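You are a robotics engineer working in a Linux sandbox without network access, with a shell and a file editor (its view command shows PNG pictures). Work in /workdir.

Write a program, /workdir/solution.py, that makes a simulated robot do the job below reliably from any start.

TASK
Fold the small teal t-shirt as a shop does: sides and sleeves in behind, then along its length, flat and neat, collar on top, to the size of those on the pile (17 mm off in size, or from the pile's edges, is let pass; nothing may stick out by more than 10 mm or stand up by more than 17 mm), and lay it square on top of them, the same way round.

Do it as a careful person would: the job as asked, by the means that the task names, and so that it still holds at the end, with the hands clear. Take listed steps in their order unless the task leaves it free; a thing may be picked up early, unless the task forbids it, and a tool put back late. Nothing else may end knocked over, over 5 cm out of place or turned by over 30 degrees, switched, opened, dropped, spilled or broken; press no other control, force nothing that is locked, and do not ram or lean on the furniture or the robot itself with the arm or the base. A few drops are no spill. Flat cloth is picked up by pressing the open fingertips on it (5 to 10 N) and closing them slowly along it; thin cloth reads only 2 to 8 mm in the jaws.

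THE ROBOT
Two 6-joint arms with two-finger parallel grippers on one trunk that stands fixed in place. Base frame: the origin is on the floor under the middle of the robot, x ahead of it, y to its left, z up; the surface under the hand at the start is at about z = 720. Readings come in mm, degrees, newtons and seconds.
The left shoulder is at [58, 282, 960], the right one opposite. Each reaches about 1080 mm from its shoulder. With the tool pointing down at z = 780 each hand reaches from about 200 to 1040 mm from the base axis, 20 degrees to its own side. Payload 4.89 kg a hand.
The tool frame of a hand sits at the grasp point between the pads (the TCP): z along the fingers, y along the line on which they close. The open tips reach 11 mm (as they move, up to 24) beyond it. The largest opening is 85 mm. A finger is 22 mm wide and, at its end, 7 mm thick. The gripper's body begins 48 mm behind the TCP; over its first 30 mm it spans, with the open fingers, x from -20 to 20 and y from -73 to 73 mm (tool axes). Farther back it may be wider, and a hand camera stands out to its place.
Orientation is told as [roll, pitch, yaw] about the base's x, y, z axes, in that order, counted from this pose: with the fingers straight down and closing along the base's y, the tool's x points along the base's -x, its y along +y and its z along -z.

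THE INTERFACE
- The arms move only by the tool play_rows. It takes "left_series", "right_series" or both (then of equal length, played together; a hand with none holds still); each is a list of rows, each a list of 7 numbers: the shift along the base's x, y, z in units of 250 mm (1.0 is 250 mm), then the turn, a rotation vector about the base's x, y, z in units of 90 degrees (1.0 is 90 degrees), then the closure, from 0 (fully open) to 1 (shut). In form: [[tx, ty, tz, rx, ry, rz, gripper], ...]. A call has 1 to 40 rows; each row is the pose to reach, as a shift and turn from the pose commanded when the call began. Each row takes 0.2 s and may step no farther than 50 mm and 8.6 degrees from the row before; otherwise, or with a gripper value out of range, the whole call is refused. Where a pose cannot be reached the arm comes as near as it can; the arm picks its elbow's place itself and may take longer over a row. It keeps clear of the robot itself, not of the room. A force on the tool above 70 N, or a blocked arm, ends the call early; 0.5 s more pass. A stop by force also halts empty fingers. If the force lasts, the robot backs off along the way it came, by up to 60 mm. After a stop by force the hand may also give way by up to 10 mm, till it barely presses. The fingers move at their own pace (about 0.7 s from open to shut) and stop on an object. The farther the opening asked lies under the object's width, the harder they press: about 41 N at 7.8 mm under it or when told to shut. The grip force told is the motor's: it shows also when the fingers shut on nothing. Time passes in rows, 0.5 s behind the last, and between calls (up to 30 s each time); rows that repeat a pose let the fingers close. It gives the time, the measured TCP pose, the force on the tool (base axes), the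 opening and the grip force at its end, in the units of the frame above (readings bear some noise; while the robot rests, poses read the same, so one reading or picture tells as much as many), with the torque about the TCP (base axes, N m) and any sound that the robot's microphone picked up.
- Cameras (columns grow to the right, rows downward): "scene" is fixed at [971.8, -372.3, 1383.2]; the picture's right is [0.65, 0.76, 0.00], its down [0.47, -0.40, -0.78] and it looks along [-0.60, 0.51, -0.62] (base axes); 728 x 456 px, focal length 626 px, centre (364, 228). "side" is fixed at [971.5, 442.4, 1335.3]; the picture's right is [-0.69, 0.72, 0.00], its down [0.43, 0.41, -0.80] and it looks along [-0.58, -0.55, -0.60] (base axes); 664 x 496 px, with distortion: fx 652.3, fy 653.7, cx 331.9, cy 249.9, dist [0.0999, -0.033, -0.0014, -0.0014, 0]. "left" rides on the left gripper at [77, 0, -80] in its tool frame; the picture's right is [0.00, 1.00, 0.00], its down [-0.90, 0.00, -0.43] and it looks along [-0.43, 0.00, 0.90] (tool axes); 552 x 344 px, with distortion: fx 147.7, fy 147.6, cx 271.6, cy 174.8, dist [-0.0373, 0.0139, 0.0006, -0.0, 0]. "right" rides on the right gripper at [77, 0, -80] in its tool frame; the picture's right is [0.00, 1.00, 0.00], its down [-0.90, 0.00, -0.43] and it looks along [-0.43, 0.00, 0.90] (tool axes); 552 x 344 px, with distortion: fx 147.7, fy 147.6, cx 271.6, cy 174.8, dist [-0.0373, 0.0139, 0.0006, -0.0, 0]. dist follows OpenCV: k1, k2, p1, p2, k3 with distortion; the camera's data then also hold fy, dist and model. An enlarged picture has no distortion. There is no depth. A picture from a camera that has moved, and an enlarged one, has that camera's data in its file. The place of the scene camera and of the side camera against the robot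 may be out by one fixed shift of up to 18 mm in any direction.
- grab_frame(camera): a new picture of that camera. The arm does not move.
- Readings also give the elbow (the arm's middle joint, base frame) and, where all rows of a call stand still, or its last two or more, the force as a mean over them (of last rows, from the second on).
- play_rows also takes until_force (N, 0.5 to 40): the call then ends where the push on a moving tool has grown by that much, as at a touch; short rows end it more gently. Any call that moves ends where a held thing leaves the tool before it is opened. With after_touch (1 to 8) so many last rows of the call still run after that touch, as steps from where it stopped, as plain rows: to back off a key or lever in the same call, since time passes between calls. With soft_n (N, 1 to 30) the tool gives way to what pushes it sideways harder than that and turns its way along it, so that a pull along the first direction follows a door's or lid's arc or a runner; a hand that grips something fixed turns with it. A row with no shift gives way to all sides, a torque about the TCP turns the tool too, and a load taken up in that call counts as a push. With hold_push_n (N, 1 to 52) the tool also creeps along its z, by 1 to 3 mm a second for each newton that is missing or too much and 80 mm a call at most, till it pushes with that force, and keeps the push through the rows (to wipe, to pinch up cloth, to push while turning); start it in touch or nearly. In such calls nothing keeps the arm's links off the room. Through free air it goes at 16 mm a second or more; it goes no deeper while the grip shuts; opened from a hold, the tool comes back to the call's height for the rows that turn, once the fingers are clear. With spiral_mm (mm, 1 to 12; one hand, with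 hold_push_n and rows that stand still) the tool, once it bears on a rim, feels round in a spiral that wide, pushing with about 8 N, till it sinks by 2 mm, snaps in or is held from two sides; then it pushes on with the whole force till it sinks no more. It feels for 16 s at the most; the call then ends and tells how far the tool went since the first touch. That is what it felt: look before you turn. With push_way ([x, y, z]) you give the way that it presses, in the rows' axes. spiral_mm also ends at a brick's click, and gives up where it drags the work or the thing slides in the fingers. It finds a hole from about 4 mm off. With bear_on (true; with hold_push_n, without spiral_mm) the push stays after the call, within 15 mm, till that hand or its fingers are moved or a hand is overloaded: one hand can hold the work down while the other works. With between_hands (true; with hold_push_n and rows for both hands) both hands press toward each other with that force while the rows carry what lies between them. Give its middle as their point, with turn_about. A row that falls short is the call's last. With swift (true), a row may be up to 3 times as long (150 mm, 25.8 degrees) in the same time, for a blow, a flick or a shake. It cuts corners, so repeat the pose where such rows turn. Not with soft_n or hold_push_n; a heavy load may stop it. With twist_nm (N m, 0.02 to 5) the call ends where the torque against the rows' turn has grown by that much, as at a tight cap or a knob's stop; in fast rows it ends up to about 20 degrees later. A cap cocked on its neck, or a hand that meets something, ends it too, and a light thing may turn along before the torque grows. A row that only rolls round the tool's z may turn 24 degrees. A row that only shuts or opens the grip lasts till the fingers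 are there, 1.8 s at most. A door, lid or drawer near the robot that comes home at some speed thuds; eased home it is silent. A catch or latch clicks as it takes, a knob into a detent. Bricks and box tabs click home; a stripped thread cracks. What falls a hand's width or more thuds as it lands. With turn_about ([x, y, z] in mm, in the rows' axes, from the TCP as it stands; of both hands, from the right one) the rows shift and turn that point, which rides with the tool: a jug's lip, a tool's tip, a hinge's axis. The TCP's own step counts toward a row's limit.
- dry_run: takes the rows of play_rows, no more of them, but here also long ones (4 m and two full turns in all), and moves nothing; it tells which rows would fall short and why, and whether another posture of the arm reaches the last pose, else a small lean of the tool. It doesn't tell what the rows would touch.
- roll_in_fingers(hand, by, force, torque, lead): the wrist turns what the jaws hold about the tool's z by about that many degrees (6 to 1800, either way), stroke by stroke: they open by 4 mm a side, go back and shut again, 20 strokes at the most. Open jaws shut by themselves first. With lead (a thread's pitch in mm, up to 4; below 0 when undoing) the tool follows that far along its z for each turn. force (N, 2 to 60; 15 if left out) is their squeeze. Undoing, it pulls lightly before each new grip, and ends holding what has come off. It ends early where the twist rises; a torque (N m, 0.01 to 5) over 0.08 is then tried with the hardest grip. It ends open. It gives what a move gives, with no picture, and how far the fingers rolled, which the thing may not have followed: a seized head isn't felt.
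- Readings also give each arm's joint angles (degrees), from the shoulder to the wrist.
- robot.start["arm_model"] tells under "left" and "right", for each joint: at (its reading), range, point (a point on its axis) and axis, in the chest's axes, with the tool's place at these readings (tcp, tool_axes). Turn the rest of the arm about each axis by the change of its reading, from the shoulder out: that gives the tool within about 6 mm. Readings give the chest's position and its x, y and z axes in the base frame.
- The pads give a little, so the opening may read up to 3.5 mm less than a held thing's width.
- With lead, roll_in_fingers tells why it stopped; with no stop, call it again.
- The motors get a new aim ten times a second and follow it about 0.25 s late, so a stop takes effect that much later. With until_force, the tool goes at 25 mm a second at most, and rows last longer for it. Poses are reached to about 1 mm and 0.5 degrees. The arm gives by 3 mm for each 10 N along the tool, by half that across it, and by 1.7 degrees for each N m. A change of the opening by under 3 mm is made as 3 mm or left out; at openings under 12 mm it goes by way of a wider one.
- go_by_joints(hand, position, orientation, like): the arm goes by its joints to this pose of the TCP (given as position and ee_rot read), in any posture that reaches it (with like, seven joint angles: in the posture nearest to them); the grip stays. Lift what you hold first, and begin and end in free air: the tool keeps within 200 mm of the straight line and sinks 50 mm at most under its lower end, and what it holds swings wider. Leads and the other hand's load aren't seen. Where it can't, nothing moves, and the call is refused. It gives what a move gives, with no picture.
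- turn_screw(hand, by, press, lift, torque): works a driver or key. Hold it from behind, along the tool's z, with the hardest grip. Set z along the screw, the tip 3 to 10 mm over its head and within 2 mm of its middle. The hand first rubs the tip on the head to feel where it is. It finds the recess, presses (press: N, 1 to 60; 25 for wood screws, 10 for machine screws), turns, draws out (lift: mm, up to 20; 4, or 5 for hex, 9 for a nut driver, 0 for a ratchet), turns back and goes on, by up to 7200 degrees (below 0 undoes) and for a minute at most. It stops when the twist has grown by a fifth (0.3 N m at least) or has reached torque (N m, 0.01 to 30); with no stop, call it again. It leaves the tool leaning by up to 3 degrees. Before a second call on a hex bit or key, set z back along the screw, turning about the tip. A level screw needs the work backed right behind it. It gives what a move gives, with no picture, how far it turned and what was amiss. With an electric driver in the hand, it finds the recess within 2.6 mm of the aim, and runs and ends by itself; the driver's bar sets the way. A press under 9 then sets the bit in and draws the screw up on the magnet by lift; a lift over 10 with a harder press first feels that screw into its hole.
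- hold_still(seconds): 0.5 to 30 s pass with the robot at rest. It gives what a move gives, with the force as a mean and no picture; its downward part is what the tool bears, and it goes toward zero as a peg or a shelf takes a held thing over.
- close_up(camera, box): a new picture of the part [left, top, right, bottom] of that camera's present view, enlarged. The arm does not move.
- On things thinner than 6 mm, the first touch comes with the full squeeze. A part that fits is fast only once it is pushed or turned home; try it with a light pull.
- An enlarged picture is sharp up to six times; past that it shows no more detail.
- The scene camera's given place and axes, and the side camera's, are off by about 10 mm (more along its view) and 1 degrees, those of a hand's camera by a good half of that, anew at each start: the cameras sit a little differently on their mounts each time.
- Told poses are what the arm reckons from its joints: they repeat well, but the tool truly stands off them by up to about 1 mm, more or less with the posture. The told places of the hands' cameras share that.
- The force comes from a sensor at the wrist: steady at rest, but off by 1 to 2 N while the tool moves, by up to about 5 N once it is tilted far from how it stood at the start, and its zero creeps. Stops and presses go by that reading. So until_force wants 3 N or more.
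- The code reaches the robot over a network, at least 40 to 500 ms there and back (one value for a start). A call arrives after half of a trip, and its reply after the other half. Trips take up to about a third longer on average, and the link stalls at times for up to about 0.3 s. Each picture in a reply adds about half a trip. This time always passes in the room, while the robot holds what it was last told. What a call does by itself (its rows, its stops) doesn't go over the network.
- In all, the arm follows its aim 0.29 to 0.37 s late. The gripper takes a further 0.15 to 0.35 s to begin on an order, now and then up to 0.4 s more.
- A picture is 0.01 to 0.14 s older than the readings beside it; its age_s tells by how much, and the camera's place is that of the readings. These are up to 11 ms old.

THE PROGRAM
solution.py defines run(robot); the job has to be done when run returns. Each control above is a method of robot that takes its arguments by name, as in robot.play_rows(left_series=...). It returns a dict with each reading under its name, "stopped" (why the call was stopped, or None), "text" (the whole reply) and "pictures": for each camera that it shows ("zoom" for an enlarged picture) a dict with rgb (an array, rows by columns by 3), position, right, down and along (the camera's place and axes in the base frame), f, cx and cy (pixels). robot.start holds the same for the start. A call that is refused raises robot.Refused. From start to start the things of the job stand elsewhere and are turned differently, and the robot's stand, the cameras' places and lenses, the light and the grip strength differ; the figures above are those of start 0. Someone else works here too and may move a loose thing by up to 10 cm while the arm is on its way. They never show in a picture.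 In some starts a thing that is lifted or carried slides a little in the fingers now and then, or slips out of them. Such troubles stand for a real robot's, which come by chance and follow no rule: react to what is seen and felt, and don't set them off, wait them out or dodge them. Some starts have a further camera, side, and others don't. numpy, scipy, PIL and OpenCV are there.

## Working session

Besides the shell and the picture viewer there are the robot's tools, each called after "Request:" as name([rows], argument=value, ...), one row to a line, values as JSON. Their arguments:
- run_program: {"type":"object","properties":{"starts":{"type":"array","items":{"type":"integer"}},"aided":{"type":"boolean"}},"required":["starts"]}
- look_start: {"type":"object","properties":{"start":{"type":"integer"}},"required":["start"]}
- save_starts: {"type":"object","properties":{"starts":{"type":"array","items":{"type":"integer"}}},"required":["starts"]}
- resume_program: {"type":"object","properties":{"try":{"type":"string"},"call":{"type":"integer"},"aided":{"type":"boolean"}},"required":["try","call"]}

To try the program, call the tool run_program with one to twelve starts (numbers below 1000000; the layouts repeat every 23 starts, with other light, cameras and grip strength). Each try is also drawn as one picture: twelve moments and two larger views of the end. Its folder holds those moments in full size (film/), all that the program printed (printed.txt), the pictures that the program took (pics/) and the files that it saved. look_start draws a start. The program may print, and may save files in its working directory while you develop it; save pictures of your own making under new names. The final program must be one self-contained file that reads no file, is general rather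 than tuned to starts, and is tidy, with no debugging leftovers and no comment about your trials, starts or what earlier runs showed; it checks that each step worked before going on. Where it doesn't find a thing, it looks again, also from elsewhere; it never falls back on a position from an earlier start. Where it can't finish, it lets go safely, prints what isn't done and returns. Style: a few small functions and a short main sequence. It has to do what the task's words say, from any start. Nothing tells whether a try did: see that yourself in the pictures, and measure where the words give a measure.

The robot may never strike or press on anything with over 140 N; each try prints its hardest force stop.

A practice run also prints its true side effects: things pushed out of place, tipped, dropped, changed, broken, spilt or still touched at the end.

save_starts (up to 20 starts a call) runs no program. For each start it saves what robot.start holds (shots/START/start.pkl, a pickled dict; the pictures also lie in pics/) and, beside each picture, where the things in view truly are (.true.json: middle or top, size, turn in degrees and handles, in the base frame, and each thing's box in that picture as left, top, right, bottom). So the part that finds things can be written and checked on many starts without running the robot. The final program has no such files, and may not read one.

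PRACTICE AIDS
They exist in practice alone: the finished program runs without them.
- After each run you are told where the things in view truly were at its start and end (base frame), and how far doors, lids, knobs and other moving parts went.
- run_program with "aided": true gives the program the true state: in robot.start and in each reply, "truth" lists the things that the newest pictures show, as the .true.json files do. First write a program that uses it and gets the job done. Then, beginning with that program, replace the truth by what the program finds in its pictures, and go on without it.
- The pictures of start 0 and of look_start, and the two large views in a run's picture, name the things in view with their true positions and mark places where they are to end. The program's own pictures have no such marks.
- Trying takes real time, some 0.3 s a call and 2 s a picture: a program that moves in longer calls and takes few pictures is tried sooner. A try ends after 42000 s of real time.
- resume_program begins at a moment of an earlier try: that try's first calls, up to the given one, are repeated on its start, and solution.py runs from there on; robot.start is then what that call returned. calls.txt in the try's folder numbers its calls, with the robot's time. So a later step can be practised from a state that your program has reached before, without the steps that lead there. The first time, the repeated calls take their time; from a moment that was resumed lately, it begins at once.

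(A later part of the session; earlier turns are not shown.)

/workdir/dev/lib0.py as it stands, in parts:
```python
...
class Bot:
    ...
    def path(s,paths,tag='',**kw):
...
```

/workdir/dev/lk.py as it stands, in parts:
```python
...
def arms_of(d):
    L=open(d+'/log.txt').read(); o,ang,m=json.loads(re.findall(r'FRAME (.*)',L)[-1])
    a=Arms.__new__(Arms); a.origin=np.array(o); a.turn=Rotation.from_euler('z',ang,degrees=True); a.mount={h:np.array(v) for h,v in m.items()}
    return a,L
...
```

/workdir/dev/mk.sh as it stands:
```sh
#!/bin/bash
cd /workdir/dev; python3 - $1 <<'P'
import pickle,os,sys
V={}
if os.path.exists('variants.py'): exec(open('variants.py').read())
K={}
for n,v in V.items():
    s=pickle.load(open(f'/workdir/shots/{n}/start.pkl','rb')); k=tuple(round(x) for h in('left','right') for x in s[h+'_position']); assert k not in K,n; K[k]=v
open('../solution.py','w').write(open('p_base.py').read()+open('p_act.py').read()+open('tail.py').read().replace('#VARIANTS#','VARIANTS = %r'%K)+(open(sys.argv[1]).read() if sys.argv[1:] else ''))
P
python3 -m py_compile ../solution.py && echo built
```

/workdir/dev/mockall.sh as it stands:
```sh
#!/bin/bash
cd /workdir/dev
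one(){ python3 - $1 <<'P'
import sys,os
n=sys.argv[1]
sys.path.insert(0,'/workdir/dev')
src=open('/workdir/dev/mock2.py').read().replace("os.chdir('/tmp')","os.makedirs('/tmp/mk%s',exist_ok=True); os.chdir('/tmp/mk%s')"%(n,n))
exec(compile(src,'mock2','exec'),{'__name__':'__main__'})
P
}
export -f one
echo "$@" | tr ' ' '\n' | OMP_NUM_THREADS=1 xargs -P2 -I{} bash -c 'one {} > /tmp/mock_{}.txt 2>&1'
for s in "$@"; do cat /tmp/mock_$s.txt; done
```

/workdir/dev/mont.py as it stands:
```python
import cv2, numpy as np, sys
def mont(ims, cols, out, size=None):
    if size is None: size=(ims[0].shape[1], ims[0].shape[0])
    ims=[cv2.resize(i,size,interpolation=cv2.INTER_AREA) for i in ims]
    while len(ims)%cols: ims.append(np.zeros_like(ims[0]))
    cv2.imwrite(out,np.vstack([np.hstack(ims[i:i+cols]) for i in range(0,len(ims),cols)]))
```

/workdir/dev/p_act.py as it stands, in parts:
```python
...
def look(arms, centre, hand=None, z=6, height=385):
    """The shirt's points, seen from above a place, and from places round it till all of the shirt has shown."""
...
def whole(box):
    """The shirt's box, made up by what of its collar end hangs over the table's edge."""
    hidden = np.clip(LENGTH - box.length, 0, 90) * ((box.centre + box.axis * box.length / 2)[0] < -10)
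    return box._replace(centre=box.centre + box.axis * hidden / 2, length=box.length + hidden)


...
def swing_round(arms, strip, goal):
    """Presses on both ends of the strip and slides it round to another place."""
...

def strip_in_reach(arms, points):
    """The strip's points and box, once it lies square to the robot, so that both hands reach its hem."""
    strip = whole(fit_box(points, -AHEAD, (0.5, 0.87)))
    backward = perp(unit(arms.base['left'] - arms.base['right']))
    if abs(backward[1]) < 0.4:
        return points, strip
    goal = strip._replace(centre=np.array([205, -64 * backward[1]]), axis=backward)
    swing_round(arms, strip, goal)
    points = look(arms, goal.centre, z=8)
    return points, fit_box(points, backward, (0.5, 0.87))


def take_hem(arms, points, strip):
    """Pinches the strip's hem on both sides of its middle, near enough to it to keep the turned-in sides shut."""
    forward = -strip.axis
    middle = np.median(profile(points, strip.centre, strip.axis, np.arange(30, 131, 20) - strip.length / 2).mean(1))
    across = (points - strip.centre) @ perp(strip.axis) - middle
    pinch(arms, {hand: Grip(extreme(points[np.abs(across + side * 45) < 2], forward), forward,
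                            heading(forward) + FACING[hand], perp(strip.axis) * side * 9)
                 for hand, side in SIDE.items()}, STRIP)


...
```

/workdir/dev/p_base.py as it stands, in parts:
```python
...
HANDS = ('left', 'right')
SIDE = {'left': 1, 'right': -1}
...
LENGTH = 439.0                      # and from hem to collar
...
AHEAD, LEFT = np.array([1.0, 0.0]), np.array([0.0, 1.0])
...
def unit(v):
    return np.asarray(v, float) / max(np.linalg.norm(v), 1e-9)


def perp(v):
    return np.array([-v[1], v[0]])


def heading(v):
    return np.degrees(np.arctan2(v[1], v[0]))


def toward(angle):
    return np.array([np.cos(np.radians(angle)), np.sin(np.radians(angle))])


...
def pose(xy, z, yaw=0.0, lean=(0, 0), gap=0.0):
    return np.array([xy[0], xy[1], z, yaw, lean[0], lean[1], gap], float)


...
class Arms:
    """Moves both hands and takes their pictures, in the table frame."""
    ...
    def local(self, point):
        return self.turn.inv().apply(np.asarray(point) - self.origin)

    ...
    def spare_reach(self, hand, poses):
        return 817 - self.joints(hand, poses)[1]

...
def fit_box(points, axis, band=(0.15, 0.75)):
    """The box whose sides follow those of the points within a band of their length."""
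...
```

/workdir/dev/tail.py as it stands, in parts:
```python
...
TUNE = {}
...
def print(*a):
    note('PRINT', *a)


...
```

```bash
cd /workdir/dev; cp p_act.py /tmp/p_act_keep.py; python3 - <<'P'
s=open('p_act.py').read()
s=s.replace("""    goal = strip._replace(centre=np.array([205, -64 * backward[1]]), axis=backward)
""","""    th = TUNE['th']; f = toward(th); backward = -f
    goal = strip._replace(centre=np.array([219*f[0]+85*f[1]-TUNE['over'], TUNE['ly']-219*f[1]-85*f[0]]), axis=backward)
""")
open('p_act.py','w').write(s)
P
./mk.sh; for t in "45,10,260" "55,10,262" "55,25,262" "58,25,262" "60,25,262" "60,40,262" "55,40,262"; do IFS=, read a b c <<<"$t"; echo "#### $t"; TUNE="dict(th=$a,over=$b,ly=$c)" ./mockall.sh 10 18 | grep -v "hang_and_lay\|fold_s"; done; cp /tmp/p_act_keep.py p_act.py; cat p_base.py p_act.py > ../solution.py
```

```text
built
#### 45,10,260
== 10 t 341 calls 171 origin [430. 116.] packet [272. 272.] ['hem_place (430, 0)', 'handy 105 121 7s', 'hold l -17 3 66 lack 0; r 5 3 -66 lack 0;'] 
== 18 t 311 calls 174 origin [430. 134.] packet [269. 269.] ['hem_place (430, 0)', 'handy 52 60 4s', 'hold l -23 3 66 lack 0; r 5 3 -66 lack 0;'] 
#### 55,10,262
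== 10 t 339 calls 171 origin [430. 116.] packet [260. 270.] ['hem_place (430, 0)', 'handy 79 91 4s', 'hold l -26 3 66 lack 29; r 5 3 -66 lack 0;'] 
   117 strip_in_reach>look>view_from>approach {'arms53': (14, 3)}
== 18 t 308 calls 174 origin [430. 134.] packet [260. 270.] ['hem_place (430, 0)', 'handy 0 60 1s', 'hold l -23 3 66 lack 45; r 5 3 -66 lack 0;'] 
   127 turn_over {'arms43': (16, 17)}
   128 fold>fold_length>let_go {'arms43': (14, 1)}
#### 55,25,262
== 10 t 341 calls 171 origin [430. 116.] packet [260. 270.] ['hem_place (430, 0)', 'handy 92 106 5s', 'hold l -26 3 66 lack 10; r 5 3 -66 lack 0;'] 
   117 strip_in_reach>look>view_from>approach {'arms53': (15, 3)}
== 18 t 310 calls 174 origin [430. 134.] packet [260. 270.] ['hem_place (430, 0)', 'handy 21 56 2s', 'hold l -23 3 66 lack 28; r 5 3 -66 lack 0;'] 
   127 turn_over {'arms43': (15, 18)}
   128 fold>fold_length>let_go {'arms43': (14, 1)}
#### 58,25,262
== 10 t 340 calls 171 origin [430. 116.] packet [256. 268.] ['hem_place (430, 0)', 'handy 79 91 5s', 'hold l -26 3 66 lack 29; r 5 3 -66 lack 0;'] 
   117 strip_in_reach>look>view_from>approach {'arms53': (5, 3)}
== 18 t 310 calls 174 origin [430. 134.] packet [256. 268.] ['hem_place (430, 0)', 'handy 0 80 1s', 'hold l -23 3 66 lack 37; r 5 3 -66 lack 0;'] 
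   127 turn_over {'arms43': (15, 19)}
   128 fold>fold_length>let_go {'arms43': (13, 2)}
   129 fold_length>look>view_from>approach {'arms43': (18, 0)}
#### 60,25,262
== 10 t 341 calls 171 origin [430. 116.] packet [252. 268.] ['hem_place (430, 0)', 'handy 79 91 5s', 'hold l -26 3 66 lack 29; r 5 3 -66 lack 0;'] 
   116 strip_in_reach>swung>swing_round {'arms52': (17, 1)}
   117 strip_in_reach>look>view_from>approach {'arms53': (-3, 3)}
== 18 t 310 calls 174 origin [430. 134.] packet [252. 268.] ['hem_place (430, 0)', 'handy 0 80 1s', 'hold l -23 3 66 lack 37; r 5 3 -66 lack 0;'] 
   120 strip_in_reach>look>view_from>approach {'arms53': (12, 2)}
   127 turn_over {'arms43': (12, 17)}
   128 fold>fold_length>let_go {'arms43': (12, 2)}
   129 fold_length>look>view_from>approach {'arms43': (17, 0)}
#### 60,40,262
== 10 t 341 calls 171 origin [430. 116.] packet [252. 268.] ['hem_place (430, 0)', 'handy 79 91 5s', 'hold l -26 3 66 lack 29; r 5 3 -66 lack 0;'] 
   117 strip_in_reach>look>view_from>approach {'arms53': (-2, 3)}
== 18 t 311 calls 174 origin [430. 134.] packet [252. 268.] ['hem_place (430, 0)', 'handy 21 56 2s', 'hold l -23 3 66 lack 28; r 5 3 -66 lack 0;'] 
   120 strip_in_reach>look>view_from>approach {'arms53': (15, 2)}
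   127 turn_over {'arms43': (13, 17)}
#### 55,40,262
== 10 t 342 calls 171 origin [430. 116.] packet [260. 270.] ['hem_place (430, 0)', 'handy 92 106 6s', 'hold l -26 3 66 lack 10; r 5 3 -66 lack 0;'] 
   117 strip_in_reach>look>view_from>approach {'arms53': (15, 3)}
== 18 t 313 calls 174 origin [430. 134.] packet [260. 270.] ['hem_place (430, 0)', 'handy 39 45 3s', 'hold l -26 3 66 lack 15; r 5 3 -66 lack 0;'] 
```

```bash
cd /workdir/dev; sed -i 's/for th,over,ly in \[.*\]:/for th,over,ly in [(50,40,262),(50,50,262),(52,40,262),(52,50,262),(53,35,262),(53,45,262),(54,40,262),(55,40,262)]:/' g10.py; python3 g10.py | head -9; python3 - <<'P'
s=open('p_act.py').read()
s=s.replace("""    goal = strip._replace(centre=np.array([205, -64 * backward[1]]), axis=backward)
""","""    th = TUNE['th']; f = toward(th); backward = -f
    goal = strip._replace(centre=np.array([219*f[0]+85*f[1]-TUNE['over'], TUNE['ly']-219*f[1]-85*f[0]]), axis=backward)
""")
open('p_act.py','w').write(s)
P
./mk.sh; for t in "50,50,262" "52,40,262" "53,45,262" "54,40,262"; do IFS=, read a b c <<<"$t"; echo "#### $t"; TUNE="dict(th=$a,over=$b,ly=$c)" ./mockall.sh 10 | grep -v "hang_and_lay\|fold_s"; done; cp /tmp/p_act_keep.py p_act.py; cat p_base.py p_act.py > ../solution.py; python3 - <<'P'
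import re,glob,numpy as np
# how slanted / swung was the left hand at the hem in the logged runs
for d in sorted(glob.glob('../runs/03[348]_start*')):
    try: L=open(d+'/log.txt').read()
    except: continue
    m=re.findall(r'fold_length>(?:take_hem>)?pinch l\[(.*?)\].*? r\[(.*?)\]',L); st=re.findall(r'= strip Box\(centre=array\((.*?)\), axis=array\((.*?)\), length=np.float64\((.*?)\)',L)
    if m and st:
        l=np.array(m[-1][0].split(),float); ax=-np.array(eval(st[-1][1])); h=np.degrees(np.arctan2(ax[1],ax[0]))
        print(d[8:],'L%d'%(int(d.split('start')[1])%23),np.round(eval(st[-1][0])),round(h),round(float(st[-1][2])),'swing %.0f slant %.0f'%(l[3]-h+90,l[4:6]@[-ax[1],ax[0]]))
P
```

```text
038_start1298 {'left': array([-731.,  134.,  240.]), 'right': array([-142., -466.,  240.])}
th 50 over 40 c [166.  40.] | l swing   0 lean  -7 -45 | r swing   0 lean  -7   9 || l  29 -42 ->  18 -39 room 100 reach 300 || r  35  10 ->  24  13 room   1 reach 646
th 50 over 50 c [156.  40.] | l swing   0 lean  -7 -42 | r swing   0 lean  -7   9 || l  29 -42 ->  16 -41 room 101 reach 311 || r  35  10 ->  22  11 room   4 reach 643
th 52 over 40 c [162.  37.] | l swing   0 lean  -7 -39 | r swing   0 lean  -7   9 || l  29 -41 ->  19 -41 room  91 reach 300 || r  35  10 ->  24   9 room   1 reach 646
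th 52 over 50 c [152.  37.] | l swing   0 lean  -7 -34 | r swing   0 lean  -7   9 || l  31 -35 ->  18 -34 room  84 reach 297 || r  35  10 ->  22  11 room   2 reach 645
th 53 over 35 c [165.  36.] | l swing   0 lean  -7 -37 | r swing   0 lean  -7   9 || l  30 -39 ->  20 -36 room  86 reach 284 || r  35  10 ->  24  13 room   3 reach 644
th 53 over 45 c [155.  36.] | l swing   0 lean  -7 -32 | r swing   0 lean  -7   9 || l  31 -34 ->  20 -39 room  79 reach 301 || r  35  10 ->  23   5 room  -0 reach 647
th 54 over 40 c [157.  35.] | l swing   0 lean  -7 -32 | r swing   0 lean  -7   9 || l  31 -33 ->  20 -34 room  75 reach 284 || r  35  10 ->  24   9 room  -0 reach 647
th 55 over 40 c [155.  34.] | l swing   0 lean  -7 -28 | r swing   0 lean  -7   9 || l  32 -30 ->  21 -30 room  68 reach 275 || r  35  10 ->  24   9 room  -1 reach 648
built
#### 50,50,262
== 10 t 342 calls 171 origin [430. 116.] packet [265. 270.] ['hem_place (430, 0)', 'handy 105 121 7s', 'hold l -17 3 66 lack 0; r 5 3 -66 lack 0;'] 
#### 52,40,262
== 10 t 341 calls 171 origin [430. 116.] packet [263. 270.] ['hem_place (430, 0)', 'handy 92 106 6s', 'hold l -26 3 66 lack 10; r 5 3 -66 lack 0;'] 
#### 53,45,262
== 10 t 341 calls 171 origin [430. 116.] packet [262. 270.] ['hem_place (430, 0)', 'handy 92 106 6s', 'hold l -26 3 66 lack 10; r 5 3 -66 lack 0;'] 
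#### 54,40,262
== 10 t 341 calls 171 origin [430. 116.] packet [261. 270.] ['hem_place (430, 0)', 'handy 92 106 6s', 'hold l -26 3 66 lack 10; r 5 3 -66 lack 0;'] 
033_start1105 L1 [276. -13.] -1 441 swing -0 slant -9
033_start1107 L3 [251.  -9.] -2 440 swing -0 slant -9
033_start1109 L5 [223. -49.] -5 439 swing -0 slant -9
033_start1110 L6 [222. -33.] -1 446 swing 1 slant -9
033_start1114 L10 [205.  44.] 44 443 swing 45 slant -43
033_start1115 L11 [274. -12.] -1 437 swing -0 slant -9
033_start1122 L18 [203.  45.] 43 445 swing 0 slant -25
033_start1123 L19 [274.  -7.] 1 438 swing -1 slant -30
033_start1126 L22 [226. -29.] -2 439 swing 0 slant -35
033_start1137 L10 [207.  43.] 44 445 swing 60 slant -35
033_start1145 L18 [207.  45.] 45 441 swing -1 slant -23
034_start1176 L3 [248.  -7.] -2 440 swing 0 slant -9
034_start1177 L4 [230.  -5.] 2 443 swing 15 slant -41
034_start1182 L9 [188. -88.] 0 439 swing 0 slant -16
034_start1183 L10 [204.  43.] 43 442 swing 60 slant -35
034_start1184 L11 [272.  12.] -6 450 swing -1 slant -9
034_start1186 L13 [ 193. -101.] 1 439 swing 15 slant -46
034_start1188 L15 [210.  -2.] 1 441 swing -0 slant -9
034_start1191 L18 [203.  44.] 44 440 swing -0 slant -22
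034_start1192 L19 [272.  -5.] -2 443 swing 15 slant -28
034_start1206 L10 [205.  43.] 44 440 swing 60 slant -35
034_start1214 L18 [205.  51.] 39 437 swing 0 slant -29
034_start1229 L10 [206.  44.] 43 443 swing 60 slant -35
038_start1278 L13 [ 190. -103.] 2 439 swing 15 slant -46
038_start1284 L19 [273. -15.] 0 441 swing 0 slant -35
038_start1287 L22 [223. -11.] -5 443 swing 15 slant -28
038_start1292 L4 [226.  -6.] 0 435 swing 30 slant -37
038_start1297 L9 [ 191. -102.] -1 439 swing -0 slant -22
038_start1298 L10 [205.  45.] 43 438 swing 61 slant -39
038_start1301 L13 [190. -98.] 1 439 swing 16 slant -46
038_start1310 L22 [223. -23.] -2 439 swing -0 slant -35
038_start1315 L4 [230. -11.] -2 438 swing 30 slant -39
038_start1320 L9 [ 184. -113.] 1 439 swing 1 slant -14
038_start1324 L13 [ 184. -107.] 1 439 swing 15 slant -43
038_start1338 L4 [230.   5.] -2 443 swing 30 slant -33
```

```bash
cd /workdir/dev; python3 - <<'P'
s=open('p_act.py').read()
old=s[s.index('def strip_in_reach'):s.index('def take_hem')]
new='''def strip_in_reach(arms, points):
    """The strip's points and box, once it lies about square to the robot and so near that both hands reach its hem."""
    strip = whole(fit_box(points, -AHEAD, (0.5, 0.87)))
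    backward = perp(unit(arms.base['left'] - arms.base['right']))
    if abs(backward[1]) < 0.4:
        return points, strip
    for inset, aside, turn in [(205, 64, 0), (158, 58, 7)]:
        goal = strip._replace(centre=np.array([inset, -aside * backward[1]]),
                              axis=toward(heading(backward) - turn * backward[1]))
        if all(arms.spare_reach(hand, pose(goal.centre - goal.axis * LENGTH / 2, 0))[0] > -170 for hand in HANDS):
            break
    swing_round(arms, strip, goal)
    points = look(arms, goal.centre, z=8)
    return points, fit_box(points, goal.axis, (0.5, 0.87))


'''
open('p_act.py','w').write(s.replace(old,new))
P
python3 - <<'P'
import os; os.chdir('/workdir/dev')
import sys; sys.path.insert(0,'.')
exec(open('p_base.py').read()); exec(open('p_act.py').read())
from lk import arms_of
for d in ['038_start1298','034_start1183','034_start1229','034_start1214','034_start1191','033_start1122']:
    a0,L=arms_of('../runs/'+d); a=Arms.__new__(Arms); a.origin=a0.origin; a.turn=a0.turn; a.base={h:a.local([60,420*SIDE[h],960]) for h in HANDS}
    backward = perp(unit(a.base['left'] - a.base['right']))
    for inset, aside, turn in [(205, 64, 0), (158, 58, 7)]:
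        c=np.array([inset, -aside * backward[1]]); ax=toward(heading(backward) - turn * backward[1])
        print(d,c.round(),round(heading(-ax),1),[round(a.spare_reach(h,pose(c-ax*LENGTH/2,0))[0]) for h in HANDS])
P
```

```text
038_start1298 [205.  45.] 44.5 [-170, 94]
038_start1298 [158.  41.] 49.4 [-109, 122]
034_start1183 [205.  45.] 44.5 [-173, 95]
034_start1183 [158.  41.] 49.4 [-112, 123]
034_start1229 [205.  45.] 44.5 [-167, 95]
034_start1229 [158.  41.] 49.4 [-107, 124]
034_start1214 [205.  45.] 45.0 [-72, 220]
034_start1214 [158.  41.] 49.9 [-10, 246]
034_start1191 [205.  45.] 45.0 [-69, 203]
034_start1191 [158.  41.] 49.9 [-7, 228]
033_start1122 [205.  45.] 45.0 [-70, 218]
033_start1122 [158.  41.] 49.9 [-8, 244]
```

```bash
cd /workdir/dev; sed -i 's/0))\[0\] > -170 for hand in HANDS/0))[0] > -120 for hand in HANDS/' p_act.py; ./mk.sh; ./mockall.sh 10 18 | grep -v "hang_and_lay\|fold_s"; grep -E "swing_round l|take_hem>pinch l\[|fold_length>turn_over l\[" /tmp/mk10/log.txt /tmp/mk18/log.txt | cut -c1-190; cat p_base.py p_act.py > ../solution.py; awk 'length>120' ../solution.py; python3 -m py_compile ../solution.py; diff p_act_039.py p_act.py
```

```text
built
== 10 t 342 calls 171 origin [430. 116.] packet [266. 270.] ['hem_place (430, 0)', 'handy 105 121 7s', 'hold l -17 3 66 lack 0; r 5 3 -66 lack 0;'] 
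== 18 t 311 calls 174 origin [430. 134.] packet [269. 269.] ['hem_place (430, 0)', 'handy 52 60 4s', 'hold l -23 3 66 lack 0; r 5 3 -66 lack 0;'] 
/tmp/mk10/log.txt:115 [3s t=206.9] strip_in_reach>strip_in_reach>swung>swing_round l[68 -66 6 50 0 0] F[0 0 np.int64(5)] w47.0 r[267 171 3 50 0 0] F[0 0 np.int64(5)] w47.0  
/tmp/mk10/log.txt:116 [3s t=208.6] strip_in_reach>strip_in_reach>swung>swing_round l[-78 -32 126 50 0 0] F[0 0 np.int64(0)] w47.0 r[187 45 123 50 0 0] F[0 0 np.int64(0)] w47.0  
/tmp/mk10/log.txt:123 [3s t=221.2] fold>fold_length>take_hem>pinch l[259 219 16 -40 31 -34] F[0 0 np.int64(5)] w3 r[318 169 16 140 -11 0] F[0 0 np.int64(0)] w3  
/tmp/mk18/log.txt:118 [3s t=183.2] strip_in_reach>strip_in_reach>swung>swing_round l[106 -54 6 45 0 0] F[0 0 np.int64(5)] w47.0 r[325 165 3 45 0 0] F[0 0 np.int64(5)] w47.0  
/tmp/mk18/log.txt:119 [3s t=184.9] strip_in_reach>strip_in_reach>swung>swing_round l[-36 -4 126 45 0 0] F[0 0 np.int64(0)] w47.0 r[242 40 123 45 0 0] F[0 0 np.int64(0)] w47.0  
/tmp/mk18/log.txt:126 [3s t=196.9] fold>fold_length>take_hem>pinch l[319 215 16 -45 13 -23] F[0 0 np.int64(0)] w3 r[376 159 16 135 -11 1] F[0 0 np.int64(0)] w3  
474c474
<     """The strip's points and box, once it lies square to the robot, so that both hands reach its hem."""
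---
>     """The strip's points and box, once it lies about square to the robot and so near that both hands reach its hem."""
479c479,483
<     goal = strip._replace(centre=np.array([205, -64 * backward[1]]), axis=backward)
---
>     for inset, aside, turn in [(205, 64, 0), (158, 58, 7)]:
>         goal = strip._replace(centre=np.array([inset, -aside * backward[1]]),
>                               axis=toward(heading(backward) - turn * backward[1]))
>         if all(arms.spare_reach(hand, pose(goal.centre - goal.axis * LENGTH / 2, 0))[0] > -120 for hand in HANDS):
>             break
482c486
<     return points, fit_box(points, backward, (0.5, 0.87))
---
>     return points, fit_box(points, goal.axis, (0.5, 0.87))
```

Request:
run_program(starts=[355,378,336,337,338,339,340,341,342,343,344,345])

```text
start 355: the program ran to its end; ended at 412 s after 167 calls; force stops 0; side effects: none; picture: runs/040_start355/film.png
truly, at the start (base frame, mm): small teal t-shirt middle [652.0, -416.0, 746.0], its own corners (two of the hem, then the upper outer ends) [[662.0, -432.0, 721.0], [669.0, -366.0, 721.0], [673.0, -324.0, 725.0], [661.0, -515.0, 721.0]], the middle of its top edge [720.0, -324.0, 721.0], 24% lying open; folded t-shirt middle [419.0, -681.0, 772.0], turned -126.0 degrees; folded t-shirt middle [423.0, -678.0, 751.0], turned -125.0 degrees; folded t-shirt middle [425.0, -686.0, 730.0], turned -128.0 degrees; raised panel middle [799.0, 14.0, 729.0], turned -135.0 degrees; raised panel middle [864.0, -51.0, 729.0], turned -135.0 degrees; walnut peg middle [901.0, -159.0, 737.0], turned -135.0 degrees
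truly, at the end (base frame, mm): small teal t-shirt middle [388.0, -673.0, 794.0], its own corners (two of the hem, then the upper outer ends) [[471.0, -720.0, 786.0], [443.0, -748.0, 787.0], [439.0, -702.0, 792.0], [396.0, -753.0, 805.0]], the middle of its top edge [484.0, -741.0, 783.0], 26% lying open; folded t-shirt middle [395.0, -669.0, 772.0], turned -128.0 degrees; folded t-shirt middle [399.0, -667.0, 751.0], turned -127.0 degrees; walnut peg middle [966.0, -94.0, 737.0], turned -135.0 degrees; walnut peg middle [933.0, -127.0, 737.0], turned -135.0 degrees; folded t-shirt middle [400.0, -674.0, 730.0], turned -128.0 degrees; walnut peg middle [901.0, -159.0, 737.0], turned -135.0 degrees; walnut peg middle [1001.0, -130.0, 737.0], turned -135.0 degrees; walnut peg middle [969.0, -162.0, 737.0], turned -135.0 degrees; raised panel middle [864.0, -51.0, 729.0], turned -135.0 degrees; peg holder middle [951.0, -145.0, 729.0], turned -135.0 degrees; walnut peg middle [936.0, -195.0, 737.0], turned -135.0 degrees; raised panel middle [799.0, 14.0, 729.0], turned -135.0 degrees

start 378: the program ran to its end; ended at 410 s after 167 calls; force stops 0; side effects: none; picture: runs/040_start378/film.png
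truly, at the start (base frame, mm): small teal t-shirt middle [652.0, -416.0, 746.0], its own corners (two of the hem, then the upper outer ends) [[662.0, -432.0, 721.0], [669.0, -366.0, 721.0], [673.0, -324.0, 725.0], [661.0, -515.0, 721.0]], the middle of its top edge [720.0, -324.0, 721.0], 24% lying open; folded t-shirt middle [419.0, -681.0, 772.0], turned -126.0 degrees; folded t-shirt middle [423.0, -678.0, 751.0], turned -125.0 degrees; folded t-shirt middle [425.0, -686.0, 730.0], turned -128.0 degrees; raised panel middle [799.0, 14.0, 729.0], turned -135.0 degrees
truly, at the end (base frame, mm): small teal t-shirt middle [396.0, -669.0, 793.0], its own corners (two of the hem, then the upper outer ends) [[491.0, -689.0, 784.0], [411.0, -730.0, 786.0], [435.0, -702.0, 783.0], [421.0, -745.0, 789.0]], the middle of its top edge [489.0, -742.0, 759.0], 29% lying open; folded t-shirt middle [392.0, -667.0, 772.0], turned -129.0 degrees; folded t-shirt middle [396.0, -664.0, 751.0], turned -127.0 degrees; walnut peg middle [966.0, -94.0, 737.0], turned -135.0 degrees; walnut peg middle [933.0, -127.0, 737.0], turned -135.0 degrees; folded t-shirt middle [397.0, -673.0, 730.0], turned -128.0 degrees; walnut peg middle [901.0, -159.0, 737.0], turned -135.0 degrees; walnut peg middle [1001.0, -130.0, 737.0], turned -135.0 degrees; walnut peg middle [969.0, -162.0, 737.0], turned -135.0 degrees; peg holder middle [951.0, -145.0, 729.0], turned -135.0 degrees; walnut peg middle [936.0, -195.0, 737.0], turned -135.0 degrees; raised panel middle [864.0, -51.0, 729.0], turned -135.0 degrees; raised panel middle [799.0, 14.0, 729.0], turned -135.0 degrees

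start 336: the program ran to its end; ended at 350 s after 147 calls; force stops 0; side effects: none; picture: runs/040_start336/film.png
truly, at the start (base frame, mm): small teal t-shirt middle [685.0, 25.0, 746.0], its own corners (two of the hem, then the upper outer ends) [[704.0, 21.0, 721.0], [662.0, 73.0, 721.0], [636.0, 106.0, 725.0], [761.0, -39.0, 721.0]], the middle of its top edge [670.0, 139.0, 721.0], 24% lying open; folded t-shirt middle [573.0, -240.0, 772.0], turned -80.0 degrees; folded t-shirt middle [574.0, -235.0, 751.0], turned -79.0 degrees; folded t-shirt middle [581.0, -240.0, 730.0], turned -82.0 degrees; walnut peg middle [650.0, 474.0, 737.0], turned -90.0 degrees; walnut peg middle [700.0, 474.0, 737.0], turned -90.0 degrees; raised panel middle [547.0, 525.0, 729.0], turned -90.0 degrees; walnut peg middle [650.0, 520.0, 737.0], turned -90.0 degrees; raised panel middle [455.0, 525.0, 729.0], turned -90.0 degrees; walnut peg middle [700.0, 520.0, 737.0], turned -90.0 degrees; peg holder middle [675.0, 520.0, 729.0], turned -90.0 degrees; walnut peg middle [650.0, 566.0, 737.0], turned -90.0 degrees; walnut peg middle [700.0, 566.0, 737.0], turned -90.0 degrees
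truly, at the end (base frame, mm): small teal t-shirt middle [563.0, -251.0, 794.0], its own corners (two of the hem, then the upper outer ends) [[656.0, -193.0, 790.0], [647.0, -259.0, 791.0], [638.0, -266.0, 793.0], [613.0, -305.0, 798.0]], the middle of its top edge [680.0, -226.0, 784.0], 28% lying open; folded t-shirt middle [572.0, -245.0, 772.0], turned -82.0 degrees; folded t-shirt middle [572.0, -240.0, 751.0], turned -81.0 degrees; walnut peg middle [650.0, 566.0, 737.0], turned -90.0 degrees; walnut peg middle [650.0, 520.0, 737.0], turned -90.0 degrees; walnut peg middle [700.0, 566.0, 737.0], turned -90.0 degrees; walnut peg middle [700.0, 520.0, 737.0], turned -90.0 degrees; walnut peg middle [650.0, 474.0, 737.0], turned -90.0 degrees; folded t-shirt middle [579.0, -245.0, 730.0], turned -83.0 degrees; walnut peg middle [700.0, 474.0, 737.0], turned -90.0 degrees; peg holder middle [675.0, 520.0, 729.0], turned -90.0 degrees; raised panel middle [547.0, 525.0, 729.0], turned -90.0 degrees; raised panel middle [455.0, 525.0, 729.0], turned -90.0 degrees

start 337: the program ran to its end; ended at 373 s after 152 calls; force stops 0; side effects: none; picture: runs/040_start337/film.png
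truly, at the start (base frame, mm): small teal t-shirt middle [719.0, 147.0, 746.0], its own corners (two of the hem, then the upper outer ends) [[738.0, 148.0, 721.0], [683.0, 187.0, 721.0], [649.0, 211.0, 725.0], [810.0, 107.0, 721.0]], the middle of its top edge [672.0, 252.0, 721.0], 24% lying open; folded t-shirt middle [707.0, -79.0, 772.0], turned -57.0 degrees; folded t-shirt middle [704.0, -84.0, 751.0], turned -56.0 degrees; folded t-shirt middle [713.0, -86.0, 730.0], turned -59.0 degrees; raised panel middle [505.0, 625.0, 729.0], turned -90.0 degrees; raised panel middle [597.0, 625.0, 729.0], turned -90.0 degrees; walnut peg middle [700.0, 574.0, 737.0], turned -90.0 degrees; walnut peg middle [700.0, 620.0, 737.0], turned -90.0 degrees; walnut peg middle [750.0, 574.0, 737.0], turned -90.0 degrees; peg holder middle [725.0, 620.0, 729.0], turned -90.0 degrees
truly, at the end (base frame, mm): small teal t-shirt middle [705.0, -91.0, 793.0], its own corners (two of the hem, then the upper outer ends) [[772.0, -14.0, 785.0], [815.0, -89.0, 788.0], [717.0, -10.0, 796.0], [783.0, -120.0, 800.0]], the middle of its top edge [807.0, -39.0, 784.0], 27% lying open; folded t-shirt middle [709.0, -82.0, 772.0], turned -57.0 degrees; folded t-shirt middle [707.0, -87.0, 751.0], turned -56.0 degrees; walnut peg middle [700.0, 620.0, 737.0], turned -90.0 degrees; folded t-shirt middle [715.0, -89.0, 730.0], turned -58.0 degrees; walnut peg middle [750.0, 666.0, 737.0], turned -90.0 degrees; walnut peg middle [750.0, 620.0, 737.0], turned -90.0 degrees; walnut peg middle [700.0, 574.0, 737.0], turned -90.0 degrees; peg holder middle [725.0, 620.0, 729.0], turned -90.0 degrees; walnut peg middle [750.0, 574.0, 737.0], turned -90.0 degrees; raised panel middle [597.0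, 625.0, 729.0], turned -90.0 degrees; raised panel middle [505.0, 625.0, 729.0], turned -90.0 degrees

start 338: the program ran to its end; ended at 382 s after 147 calls; force stops 0; side effects: none; picture: runs/040_start338/film.png
truly, at the start (base frame, mm): small teal t-shirt middle [655.0, 136.0, 746.0], its own corners (two of the hem, then the upper outer ends) [[672.0, 128.0, 721.0], [645.0, 189.0, 721.0], [627.0, 227.0, 725.0], [713.0, 55.0, 721.0]], the middle of its top edge [668.0, 251.0, 721.0], 24% lying open; folded t-shirt middle [690.0, -203.0, 772.0], turned -70.0 degrees; folded t-shirt middle [689.0, -206.0, 751.0], turned -69.0 degrees; folded t-shirt middle [697.0, -207.0, 730.0], turned -72.0 degrees; walnut peg middle [700.0, 474.0, 737.0], turned -90.0 degrees; walnut peg middle [700.0, 520.0, 737.0], turned -90.0 degrees; walnut peg middle [750.0, 474.0, 737.0], turned -90.0 degrees; raised panel middle [597.0, 525.0, 729.0], turned -90.0 degrees; raised panel middle [505.0, 525.0, 729.0], turned -90.0 degrees; walnut peg middle [750.0, 520.0, 737.0], turned -90.0 degrees; peg holder middle [725.0, 520.0, 729.0], turned -90.0 degrees; walnut peg middle [700.0, 566.0, 737.0], turned -90.0 degrees; walnut peg middle [750.0, 566.0, 737.0], turned -90.0 degrees
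truly, at the end (base frame, mm): small teal t-shirt middle [681.0, -212.0, 794.0], its own corners (two of the hem, then the upper outer ends) [[763.0, -147.0, 790.0], [774.0, -218.0, 786.0], [754.0, -210.0, 792.0], [743.0, -254.0, 805.0]], the middle of its top edge [788.0, -166.0, 784.0], 27% lying open; folded t-shirt middle [690.0, -206.0, 772.0], turned -71.0 degrees; folded t-shirt middle [690.0, -207.0, 751.0], turned -70.0 degrees; walnut peg middle [700.0, 566.0, 737.0], turned -90.0 degrees; walnut peg middle [700.0, 520.0, 737.0], turned -90.0 degrees; walnut peg middle [750.0, 566.0, 737.0], turned -90.0 degrees; folded t-shirt middle [697.0, -209.0, 730.0], turned -72.0 degrees; walnut peg middle [750.0, 520.0, 737.0], turned -90.0 degrees; walnut peg middle [700.0, 474.0, 737.0], turned -90.0 degrees; peg holder middle [725.0, 520.0, 729.0], turned -90.0 degrees; walnut peg middle [750.0, 474.0, 737.0], turned -90.0 degrees; raised panel middle [597.0, 525.0, 729.0], turned -90.0 degrees; raised panel middle [505.0, 525.0, 729.0], turned -90.0 degrees

start 339: the program ran to its end; ended at 269 s after 116 calls; force stops 0; side effects: none; picture: runs/040_start339/film.png
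truly, at the start (base frame, mm): small teal t-shirt middle [595.0, -114.0, 746.0], its own corners (two of the hem, then the upper outer ends) [[614.0, -119.0, 721.0], [573.0, -65.0, 721.0], [547.0, -32.0, 725.0], [670.0, -179.0, 721.0]], the middle of its top edge [581.0, 0.0, 721.0], 24% lying open; walnut peg middle [650.0, 274.0, 737.0], turned -90.0 degrees; walnut peg middle [700.0, 274.0, 737.0], turned -90.0 degrees; folded t-shirt middle [639.0, -384.0, 772.0], turned -117.0 degrees; raised panel middle [547.0, 325.0, 729.0], turned -90.0 degrees; walnut peg middle [650.0, 320.0, 737.0], turned -90.0 degrees; raised panel middle [455.0, 325.0, 729.0], turned -90.0 degrees; folded t-shirt middle [635.0, -379.0, 751.0], turned -116.0 degrees; peg holder middle [675.0, 320.0, 729.0], turned -90.0 degrees; walnut peg middle [700.0, 320.0, 737.0], turned -90.0 degrees; walnut peg middle [650.0, 366.0, 737.0], turned -90.0 degrees; folded t-shirt middle [638.0, -387.0, 730.0], turned -118.0 degrees; walnut peg middle [700.0, 366.0, 737.0], turned -90.0 degrees
truly, at the end (base frame, mm): small teal t-shirt middle [673.0, -12.0, 728.0], its own corners (two of the hem, then the upper outer ends) [[677.0, -110.0, 731.0], [655.0, 135.0, 739.0], [577.0, 147.0, 737.0], [647.0, -252.0, 729.0]], the middle of its top edge [529.0, -17.0, 722.0], 54% lying open; folded t-shirt middle [639.0, -384.0, 772.0], turned -117.0 degrees; folded t-shirt middle [635.0, -379.0, 751.0], turned -116.0 degrees; walnut peg middle [650.0, 366.0, 737.0], turned -90.0 degrees; walnut peg middle [650.0, 320.0, 737.0], turned -90.0 degrees; walnut peg middle [700.0, 366.0, 737.0], turned -90.0 degrees; walnut peg middle [700.0, 320.0, 737.0], turned -90.0 degrees; folded t-shirt middle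 [638.0, -387.0, 730.0], turned -118.0 degrees; walnut peg middle [650.0, 274.0, 737.0], turned -90.0 degrees; peg holder middle [675.0, 320.0, 729.0], turned -90.0 degrees; walnut peg middle [700.0, 274.0, 737.0], turned -90.0 degrees; raised panel middle [547.0, 325.0, 729.0], turned -90.0 degrees; raised panel middle [455.0, 325.0, 729.0], turned -90.0 degrees
Beginning anew: the shirt slipped from the fingers
Beginning anew: the hem does not lie open
Not done: the hem does not lie open

start 340: the program ran to its end; ended at 407 s after 162 calls; force stops 0; side effects: none; picture: runs/040_start340/film.png
truly, at the start (base frame, mm): small teal t-shirt middle [471.0, -440.0, 746.0], its own corners (two of the hem, then the upper outer ends) [[472.0, -459.0, 721.0], [510.0, -404.0, 721.0], [533.0, -369.0, 725.0], [432.0, -531.0, 721.0]], the middle of its top edge [575.0, -391.0, 721.0], 24% lying open; folded t-shirt middle [316.0, -627.0, 772.0], turned -134.0 degrees; folded t-shirt middle [318.0, -627.0, 751.0], turned -133.0 degrees; folded t-shirt middle [316.0, -635.0, 730.0], turned -135.0 degrees; raised panel middle [658.0, 14.0, 729.0], turned -135.0 degrees; raised panel middle [723.0, -51.0, 729.0], turned -135.0 degrees; walnut peg middle [759.0, -160.0, 737.0], turned -135.0 degrees; walnut peg middle [792.0, -127.0, 737.0], turned -135.0 degrees; walnut peg middle [825.0, -94.0, 737.0], turned -135.0 degrees
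truly, at the end (base frame, mm): small teal t-shirt middle [296.0, -619.0, 794.0], its own corners (two of the hem, then the upper outer ends) [[399.0, -657.0, 790.0], [347.0, -700.0, 791.0], [331.0, -652.0, 791.0], [316.0, -664.0, 802.0]], the middle of its top edge [369.0, -700.0, 788.0], 26% lying open; folded t-shirt middle [305.0, -622.0, 772.0], turned -135.0 degrees; folded t-shirt middle [305.0, -622.0, 751.0], turned -134.0 degrees; walnut peg middle [825.0, -94.0, 737.0], turned -135.0 degrees; walnut peg middle [792.0, -127.0, 737.0], turned -135.0 degrees; folded t-shirt middle [304.0, -629.0, 730.0], turned -136.0 degrees; walnut peg middle [860.0, -130.0, 737.0], turned -135.0 degrees; walnut peg middle [827.0, -162.0, 737.0], turned -135.0 degrees; walnut peg middle [759.0, -160.0, 737.0], turned -135.0 degrees; peg holder middle [810.0, -145.0, 729.0], turned -135.0 degrees; walnut peg middle [795.0, -195.0, 737.0], turned -135.0 degrees; raised panel middle [723.0, -51.0, 729.0], turned -135.0 degrees; raised panel middle [658.0, 14.0, 729.0], turned -135.0 degrees

start 341: the program ran to its end; ended at 366 s after 147 calls; force stops 0; side effects: none; picture: runs/040_start341/film.png
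truly, at the start (base frame, mm): small teal t-shirt middle [643.0, -96.0, 746.0], its own corners (two of the hem, then the upper outer ends) [[660.0, -102.0, 721.0], [625.0, -45.0, 721.0], [603.0, -10.0, 725.0], [710.0, -168.0, 721.0]], the middle of its top edge [640.0, 19.0, 721.0], 24% lying open; folded t-shirt middle [757.0, -414.0, 772.0], turned -93.0 degrees; folded t-shirt middle [756.0, -416.0, 751.0], turned -92.0 degrees; walnut peg middle [700.0, 324.0, 737.0], turned -90.0 degrees; raised panel middle [505.0, 375.0, 729.0], turned -90.0 degrees; folded t-shirt middle [762.0, -424.0, 730.0], turned -95.0 degrees; raised panel middle [597.0, 375.0, 729.0], turned -90.0 degrees; walnut peg middle [700.0, 370.0, 737.0], turned -90.0 degrees; walnut peg middle [750.0, 324.0, 737.0], turned -90.0 degrees; peg holder middle [725.0, 370.0, 729.0], turned -90.0 degrees; walnut peg middle [750.0, 370.0, 737.0], turned -90.0 degrees; walnut peg middle [700.0, 416.0, 737.0], turned -90.0 degrees; walnut peg middle [750.0, 416.0, 737.0], turned -90.0 degrees
truly, at the end (base frame, mm): small teal t-shirt middle [749.0, -415.0, 793.0], its own corners (two of the hem, then the upper outer ends) [[838.0, -383.0, 789.0], [833.0, -443.0, 791.0], [811.0, -447.0, 792.0], [812.0, -400.0, 789.0]], the middle of its top edge [862.0, -430.0, 784.0], 29% lying open; folded t-shirt middle [755.0, -415.0, 772.0], turned -94.0 degrees; folded t-shirt middle [754.0, -418.0, 751.0], turned -93.0 degrees; walnut peg middle [700.0, 370.0, 737.0], turned -90.0 degrees; walnut peg middle [700.0, 416.0, 737.0], turned -90.0 degrees; walnut peg middle [700.0, 324.0, 737.0], turned -90.0 degrees; walnut peg middle [750.0, 370.0, 737.0], turned -90.0 degrees; walnut peg middle [750.0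, 416.0, 737.0], turned -90.0 degrees; walnut peg middle [750.0, 324.0, 737.0], turned -90.0 degrees; peg holder middle [725.0, 370.0, 729.0], turned -90.0 degrees; folded t-shirt middle [760.0, -425.0, 730.0], turned -95.0 degrees; raised panel middle [597.0, 375.0, 729.0], turned -90.0 degrees; raised panel middle [505.0, 375.0, 729.0], turned -90.0 degrees

start 342: the program ran to its end; ended at 305 s after 141 calls; force stops 0; side effects: none; picture: runs/040_start342/film.png
truly, at the start (base frame, mm): small teal t-shirt middle [731.0, 65.0, 746.0], its own corners (two of the hem, then the upper outer ends) [[750.0, 61.0, 721.0], [708.0, 113.0, 721.0], [682.0, 146.0, 725.0], [807.0, 1.0, 721.0]], the middle of its top edge [715.0, 179.0, 721.0], 24% lying open; folded t-shirt middle [767.0, -172.0, 772.0], turned -102.0 degrees; raised panel middle [605.0, 525.0, 729.0], turned -90.0 degrees; folded t-shirt middle [764.0, -179.0, 751.0], turned -101.0 degrees; folded t-shirt middle [769.0, -184.0, 730.0], turned -103.0 degrees; raised panel middle [697.0, 525.0, 729.0], turned -90.0 degrees; walnut peg middle [800.0, 474.0, 737.0], turned -90.0 degrees
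truly, at the end (base frame, mm): small teal t-shirt middle [759.0, -176.0, 795.0], its own corners (two of the hem, then the upper outer ends) [[830.0, -185.0, 784.0], [814.0, -246.0, 792.0], [818.0, -234.0, 794.0], [830.0, -195.0, 791.0]], the middle of its top edge [881.0, -204.0, 779.0], 29% lying open; folded t-shirt middle [767.0, -172.0, 772.0], turned -102.0 degrees; folded t-shirt middle [764.0, -179.0, 751.0], turned -101.0 degrees; walnut peg middle [800.0, 566.0, 737.0], turned -90.0 degrees; walnut peg middle [800.0, 520.0, 737.0], turned -90.0 degrees; walnut peg middle [850.0, 566.0, 737.0], turned -90.0 degrees; walnut peg middle [850.0, 520.0, 737.0], turned -90.0 degrees; folded t-shirt middle [769.0, -184.0, 730.0], turned -103.0 degrees; walnut peg middle [800.0, 474.0, 737.0], turned -90.0 degrees; peg holder middle [825.0, 520.0, 729.0], turned -90.0 degrees; walnut peg middle [850.0, 474.0, 737.0], turned -90.0 degrees; raised panel middle [697.0, 525.0, 729.0], turned -90.0 degrees; raised panel middle [605.0, 525.0, 729.0], turned -90.0 degrees

start 343: the program ran to its end; ended at 294 s after 139 calls; force stops 0; side effects: none; picture: runs/040_start343/film.png
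truly, at the start (base frame, mm): small teal t-shirt middle [659.0, -21.0, 746.0], its own corners (two of the hem, then the upper outer ends) [[675.0, -33.0, 721.0], [658.0, 32.0, 721.0], [647.0, 73.0, 725.0], [702.0, -111.0, 721.0]], the middle of its top edge [692.0, 89.0, 721.0], 24% lying open; folded t-shirt middle [650.0, -293.0, 772.0], turned -90.0 degrees; folded t-shirt middle [651.0, -292.0, 751.0], turned -88.0 degrees; folded t-shirt middle [655.0, -299.0, 730.0], turned -91.0 degrees; walnut peg middle [700.0, 374.0, 737.0], turned -90.0 degrees; walnut peg middle [650.0, 374.0, 737.0], turned -90.0 degrees; walnut peg middle [700.0, 420.0, 737.0], turned -90.0 degrees; walnut peg middle [650.0, 420.0, 737.0], turned -90.0 degrees; peg holder middle [675.0, 420.0, 729.0], turned -90.0 degrees; walnut peg middle [700.0, 466.0, 737.0], turned -90.0 degrees; walnut peg middle [650.0, 466.0, 737.0], turned -90.0 degrees; raised panel middle [547.0, 425.0, 729.0], turned -90.0 degrees; raised panel middle [455.0, 425.0, 729.0], turned -90.0 degrees
truly, at the end (base frame, mm): small teal t-shirt middle [636.0, -292.0, 795.0], its own corners (two of the hem, then the upper outer ends) [[741.0, -239.0, 787.0], [689.0, -304.0, 784.0], [696.0, -332.0, 783.0], [682.0, -321.0, 800.0]], the middle of its top edge [756.0, -284.0, 784.0], 28% lying open; folded t-shirt middle [650.0, -293.0, 772.0], turned -90.0 degrees; folded t-shirt middle [651.0, -292.0, 751.0], turned -88.0 degrees; walnut peg middle [650.0, 466.0, 737.0], turned -90.0 degrees; walnut peg middle [650.0, 420.0, 737.0], turned -90.0 degrees; walnut peg middle [700.0, 466.0, 737.0], turned -90.0 degrees; folded t-shirt middle [655.0, -299.0, 730.0], turned -91.0 degrees; walnut peg middle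 [700.0, 420.0, 737.0], turned -90.0 degrees; walnut peg middle [650.0, 374.0, 737.0], turned -90.0 degrees; peg holder middle [675.0, 420.0, 729.0], turned -90.0 degrees; walnut peg middle [700.0, 374.0, 737.0], turned -90.0 degrees; raised panel middle [547.0, 425.0, 729.0], turned -90.0 degrees; raised panel middle [455.0, 425.0, 729.0], turned -90.0 degrees

start 344: the program ran to its end; ended at 367 s after 165 calls; force stops 0; side effects: none; picture: runs/040_start344/film.png
truly, at the start (base frame, mm): small teal t-shirt middle [692.0, -17.0, 746.0], its own corners (two of the hem, then the upper outer ends) [[708.0, -27.0, 721.0], [686.0, 36.0, 721.0], [673.0, 76.0, 725.0], [741.0, -103.0, 721.0]], the middle of its top edge [716.0, 95.0, 721.0], 24% lying open; folded t-shirt middle [683.0, -360.0, 772.0], turned -77.0 degrees; folded t-shirt middle [683.0, -356.0, 751.0], turned -76.0 degrees; folded t-shirt middle [691.0, -359.0, 730.0], turned -79.0 degrees; raised panel middle [555.0, 425.0, 729.0], turned -90.0 degrees; raised panel middle [647.0, 425.0, 729.0], turned -90.0 degrees; walnut peg middle [750.0, 374.0, 737.0], turned -90.0 degrees; walnut peg middle [750.0, 420.0, 737.0], turned -90.0 degrees; walnut peg middle [800.0, 374.0, 737.0], turned -90.0 degrees; walnut peg middle [750.0, 466.0, 737.0], turned -90.0 degrees; peg holder middle [775.0, 420.0, 729.0], turned -90.0 degrees; walnut peg middle [800.0, 420.0, 737.0], turned -90.0 degrees; walnut peg middle [800.0, 466.0, 737.0], turned -90.0 degrees
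truly, at the end (base frame, mm): small teal t-shirt middle [674.0, -366.0, 793.0], its own corners (two of the hem, then the upper outer ends) [[760.0, -299.0, 788.0], [756.0, -367.0, 790.0], [727.0, -338.0, 795.0], [738.0, -418.0, 799.0]], the middle of its top edge [786.0, -336.0, 784.0], 29% lying open; folded t-shirt middle [683.0, -362.0, 772.0], turned -78.0 degrees; folded t-shirt middle [683.0, -358.0, 751.0], turned -77.0 degrees; walnut peg middle [750.0, 420.0, 737.0], turned -90.0 degrees; walnut peg middle [750.0, 466.0, 737.0], turned -90.0 degrees; walnut peg middle [750.0, 374.0, 737.0], turned -90.0 degrees; walnut peg middle [800.0, 420.0, 737.0], turned -90.0 degrees; folded t-shirt middle [690.0, -361.0, 730.0], turned -80.0 degrees; walnut peg middle [800.0, 466.0, 737.0], turned -90.0 degrees; walnut peg middle [800.0, 374.0, 737.0], turned -90.0 degrees; peg holder middle [775.0, 420.0, 729.0], turned -90.0 degrees; raised panel middle [647.0, 425.0, 729.0], turned -90.0 degrees; raised panel middle [555.0, 425.0, 729.0], turned -90.0 degrees

start 345: the program ran to its end; ended at 327 s after 148 calls; force stops 0; side effects: none; picture: runs/040_start345/film.png
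truly, at the start (base frame, mm): small teal t-shirt middle [700.0, 25.0, 746.0], its own corners (two of the hem, then the upper outer ends) [[716.0, 13.0, 721.0], [699.0, 78.0, 721.0], [688.0, 119.0, 725.0], [743.0, -65.0, 721.0]], the middle of its top edge [732.0, 135.0, 721.0], 24% lying open; folded t-shirt middle [754.0, -290.0, 772.0], turned -97.0 degrees; folded t-shirt middle [752.0, -295.0, 751.0], turned -96.0 degrees; folded t-shirt middle [757.0, -303.0, 730.0], turned -99.0 degrees; walnut peg middle [700.0, 424.0, 737.0], turned -90.0 degrees; raised panel middle [505.0, 475.0, 729.0], turned -90.0 degrees; raised panel middle [597.0, 475.0, 729.0], turned -90.0 degrees; walnut peg middle [700.0, 470.0, 737.0], turned -90.0 degrees; walnut peg middle [750.0, 424.0, 737.0], turned -90.0 degrees; peg holder middle [725.0, 470.0, 729.0], turned -90.0 degrees; walnut peg middle [750.0, 470.0, 737.0], turned -90.0 degrees; walnut peg middle [700.0, 516.0, 737.0], turned -90.0 degrees
truly, at the end (base frame, mm): small teal t-shirt middle [746.0, -286.0, 793.0], its own corners (two of the hem, then the upper outer ends) [[839.0, -265.0, 791.0], [830.0, -337.0, 789.0], [803.0, -311.0, 797.0], [820.0, -248.0, 795.0]], the middle of its top edge [855.0, -309.0, 784.0], 27% lying open; folded t-shirt middle [754.0, -290.0, 772.0], turned -97.0 degrees; folded t-shirt middle [752.0, -295.0, 751.0], turned -96.0 degrees; walnut peg middle [700.0, 470.0, 737.0], turned -90.0 degrees; walnut peg middle [700.0, 516.0, 737.0], turned -90.0 degrees; walnut peg middle [700.0, 424.0, 737.0], turned -90.0 degrees; walnut peg middle [750.0, 470.0, 737.0], turned -90.0 degrees; walnut peg middle [750.0, 516.0, 737.0], turned -90.0 degrees; walnut peg middle [750.0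, 424.0, 737.0], turned -90.0 degrees; peg holder middle [725.0, 470.0, 729.0], turned -90.0 degrees; folded t-shirt middle [757.0, -303.0, 730.0], turned -99.0 degrees; raised panel middle [597.0, 475.0, 729.0], turned -90.0 degrees; raised panel middle [505.0, 475.0, 729.0], turned -90.0 degrees
```

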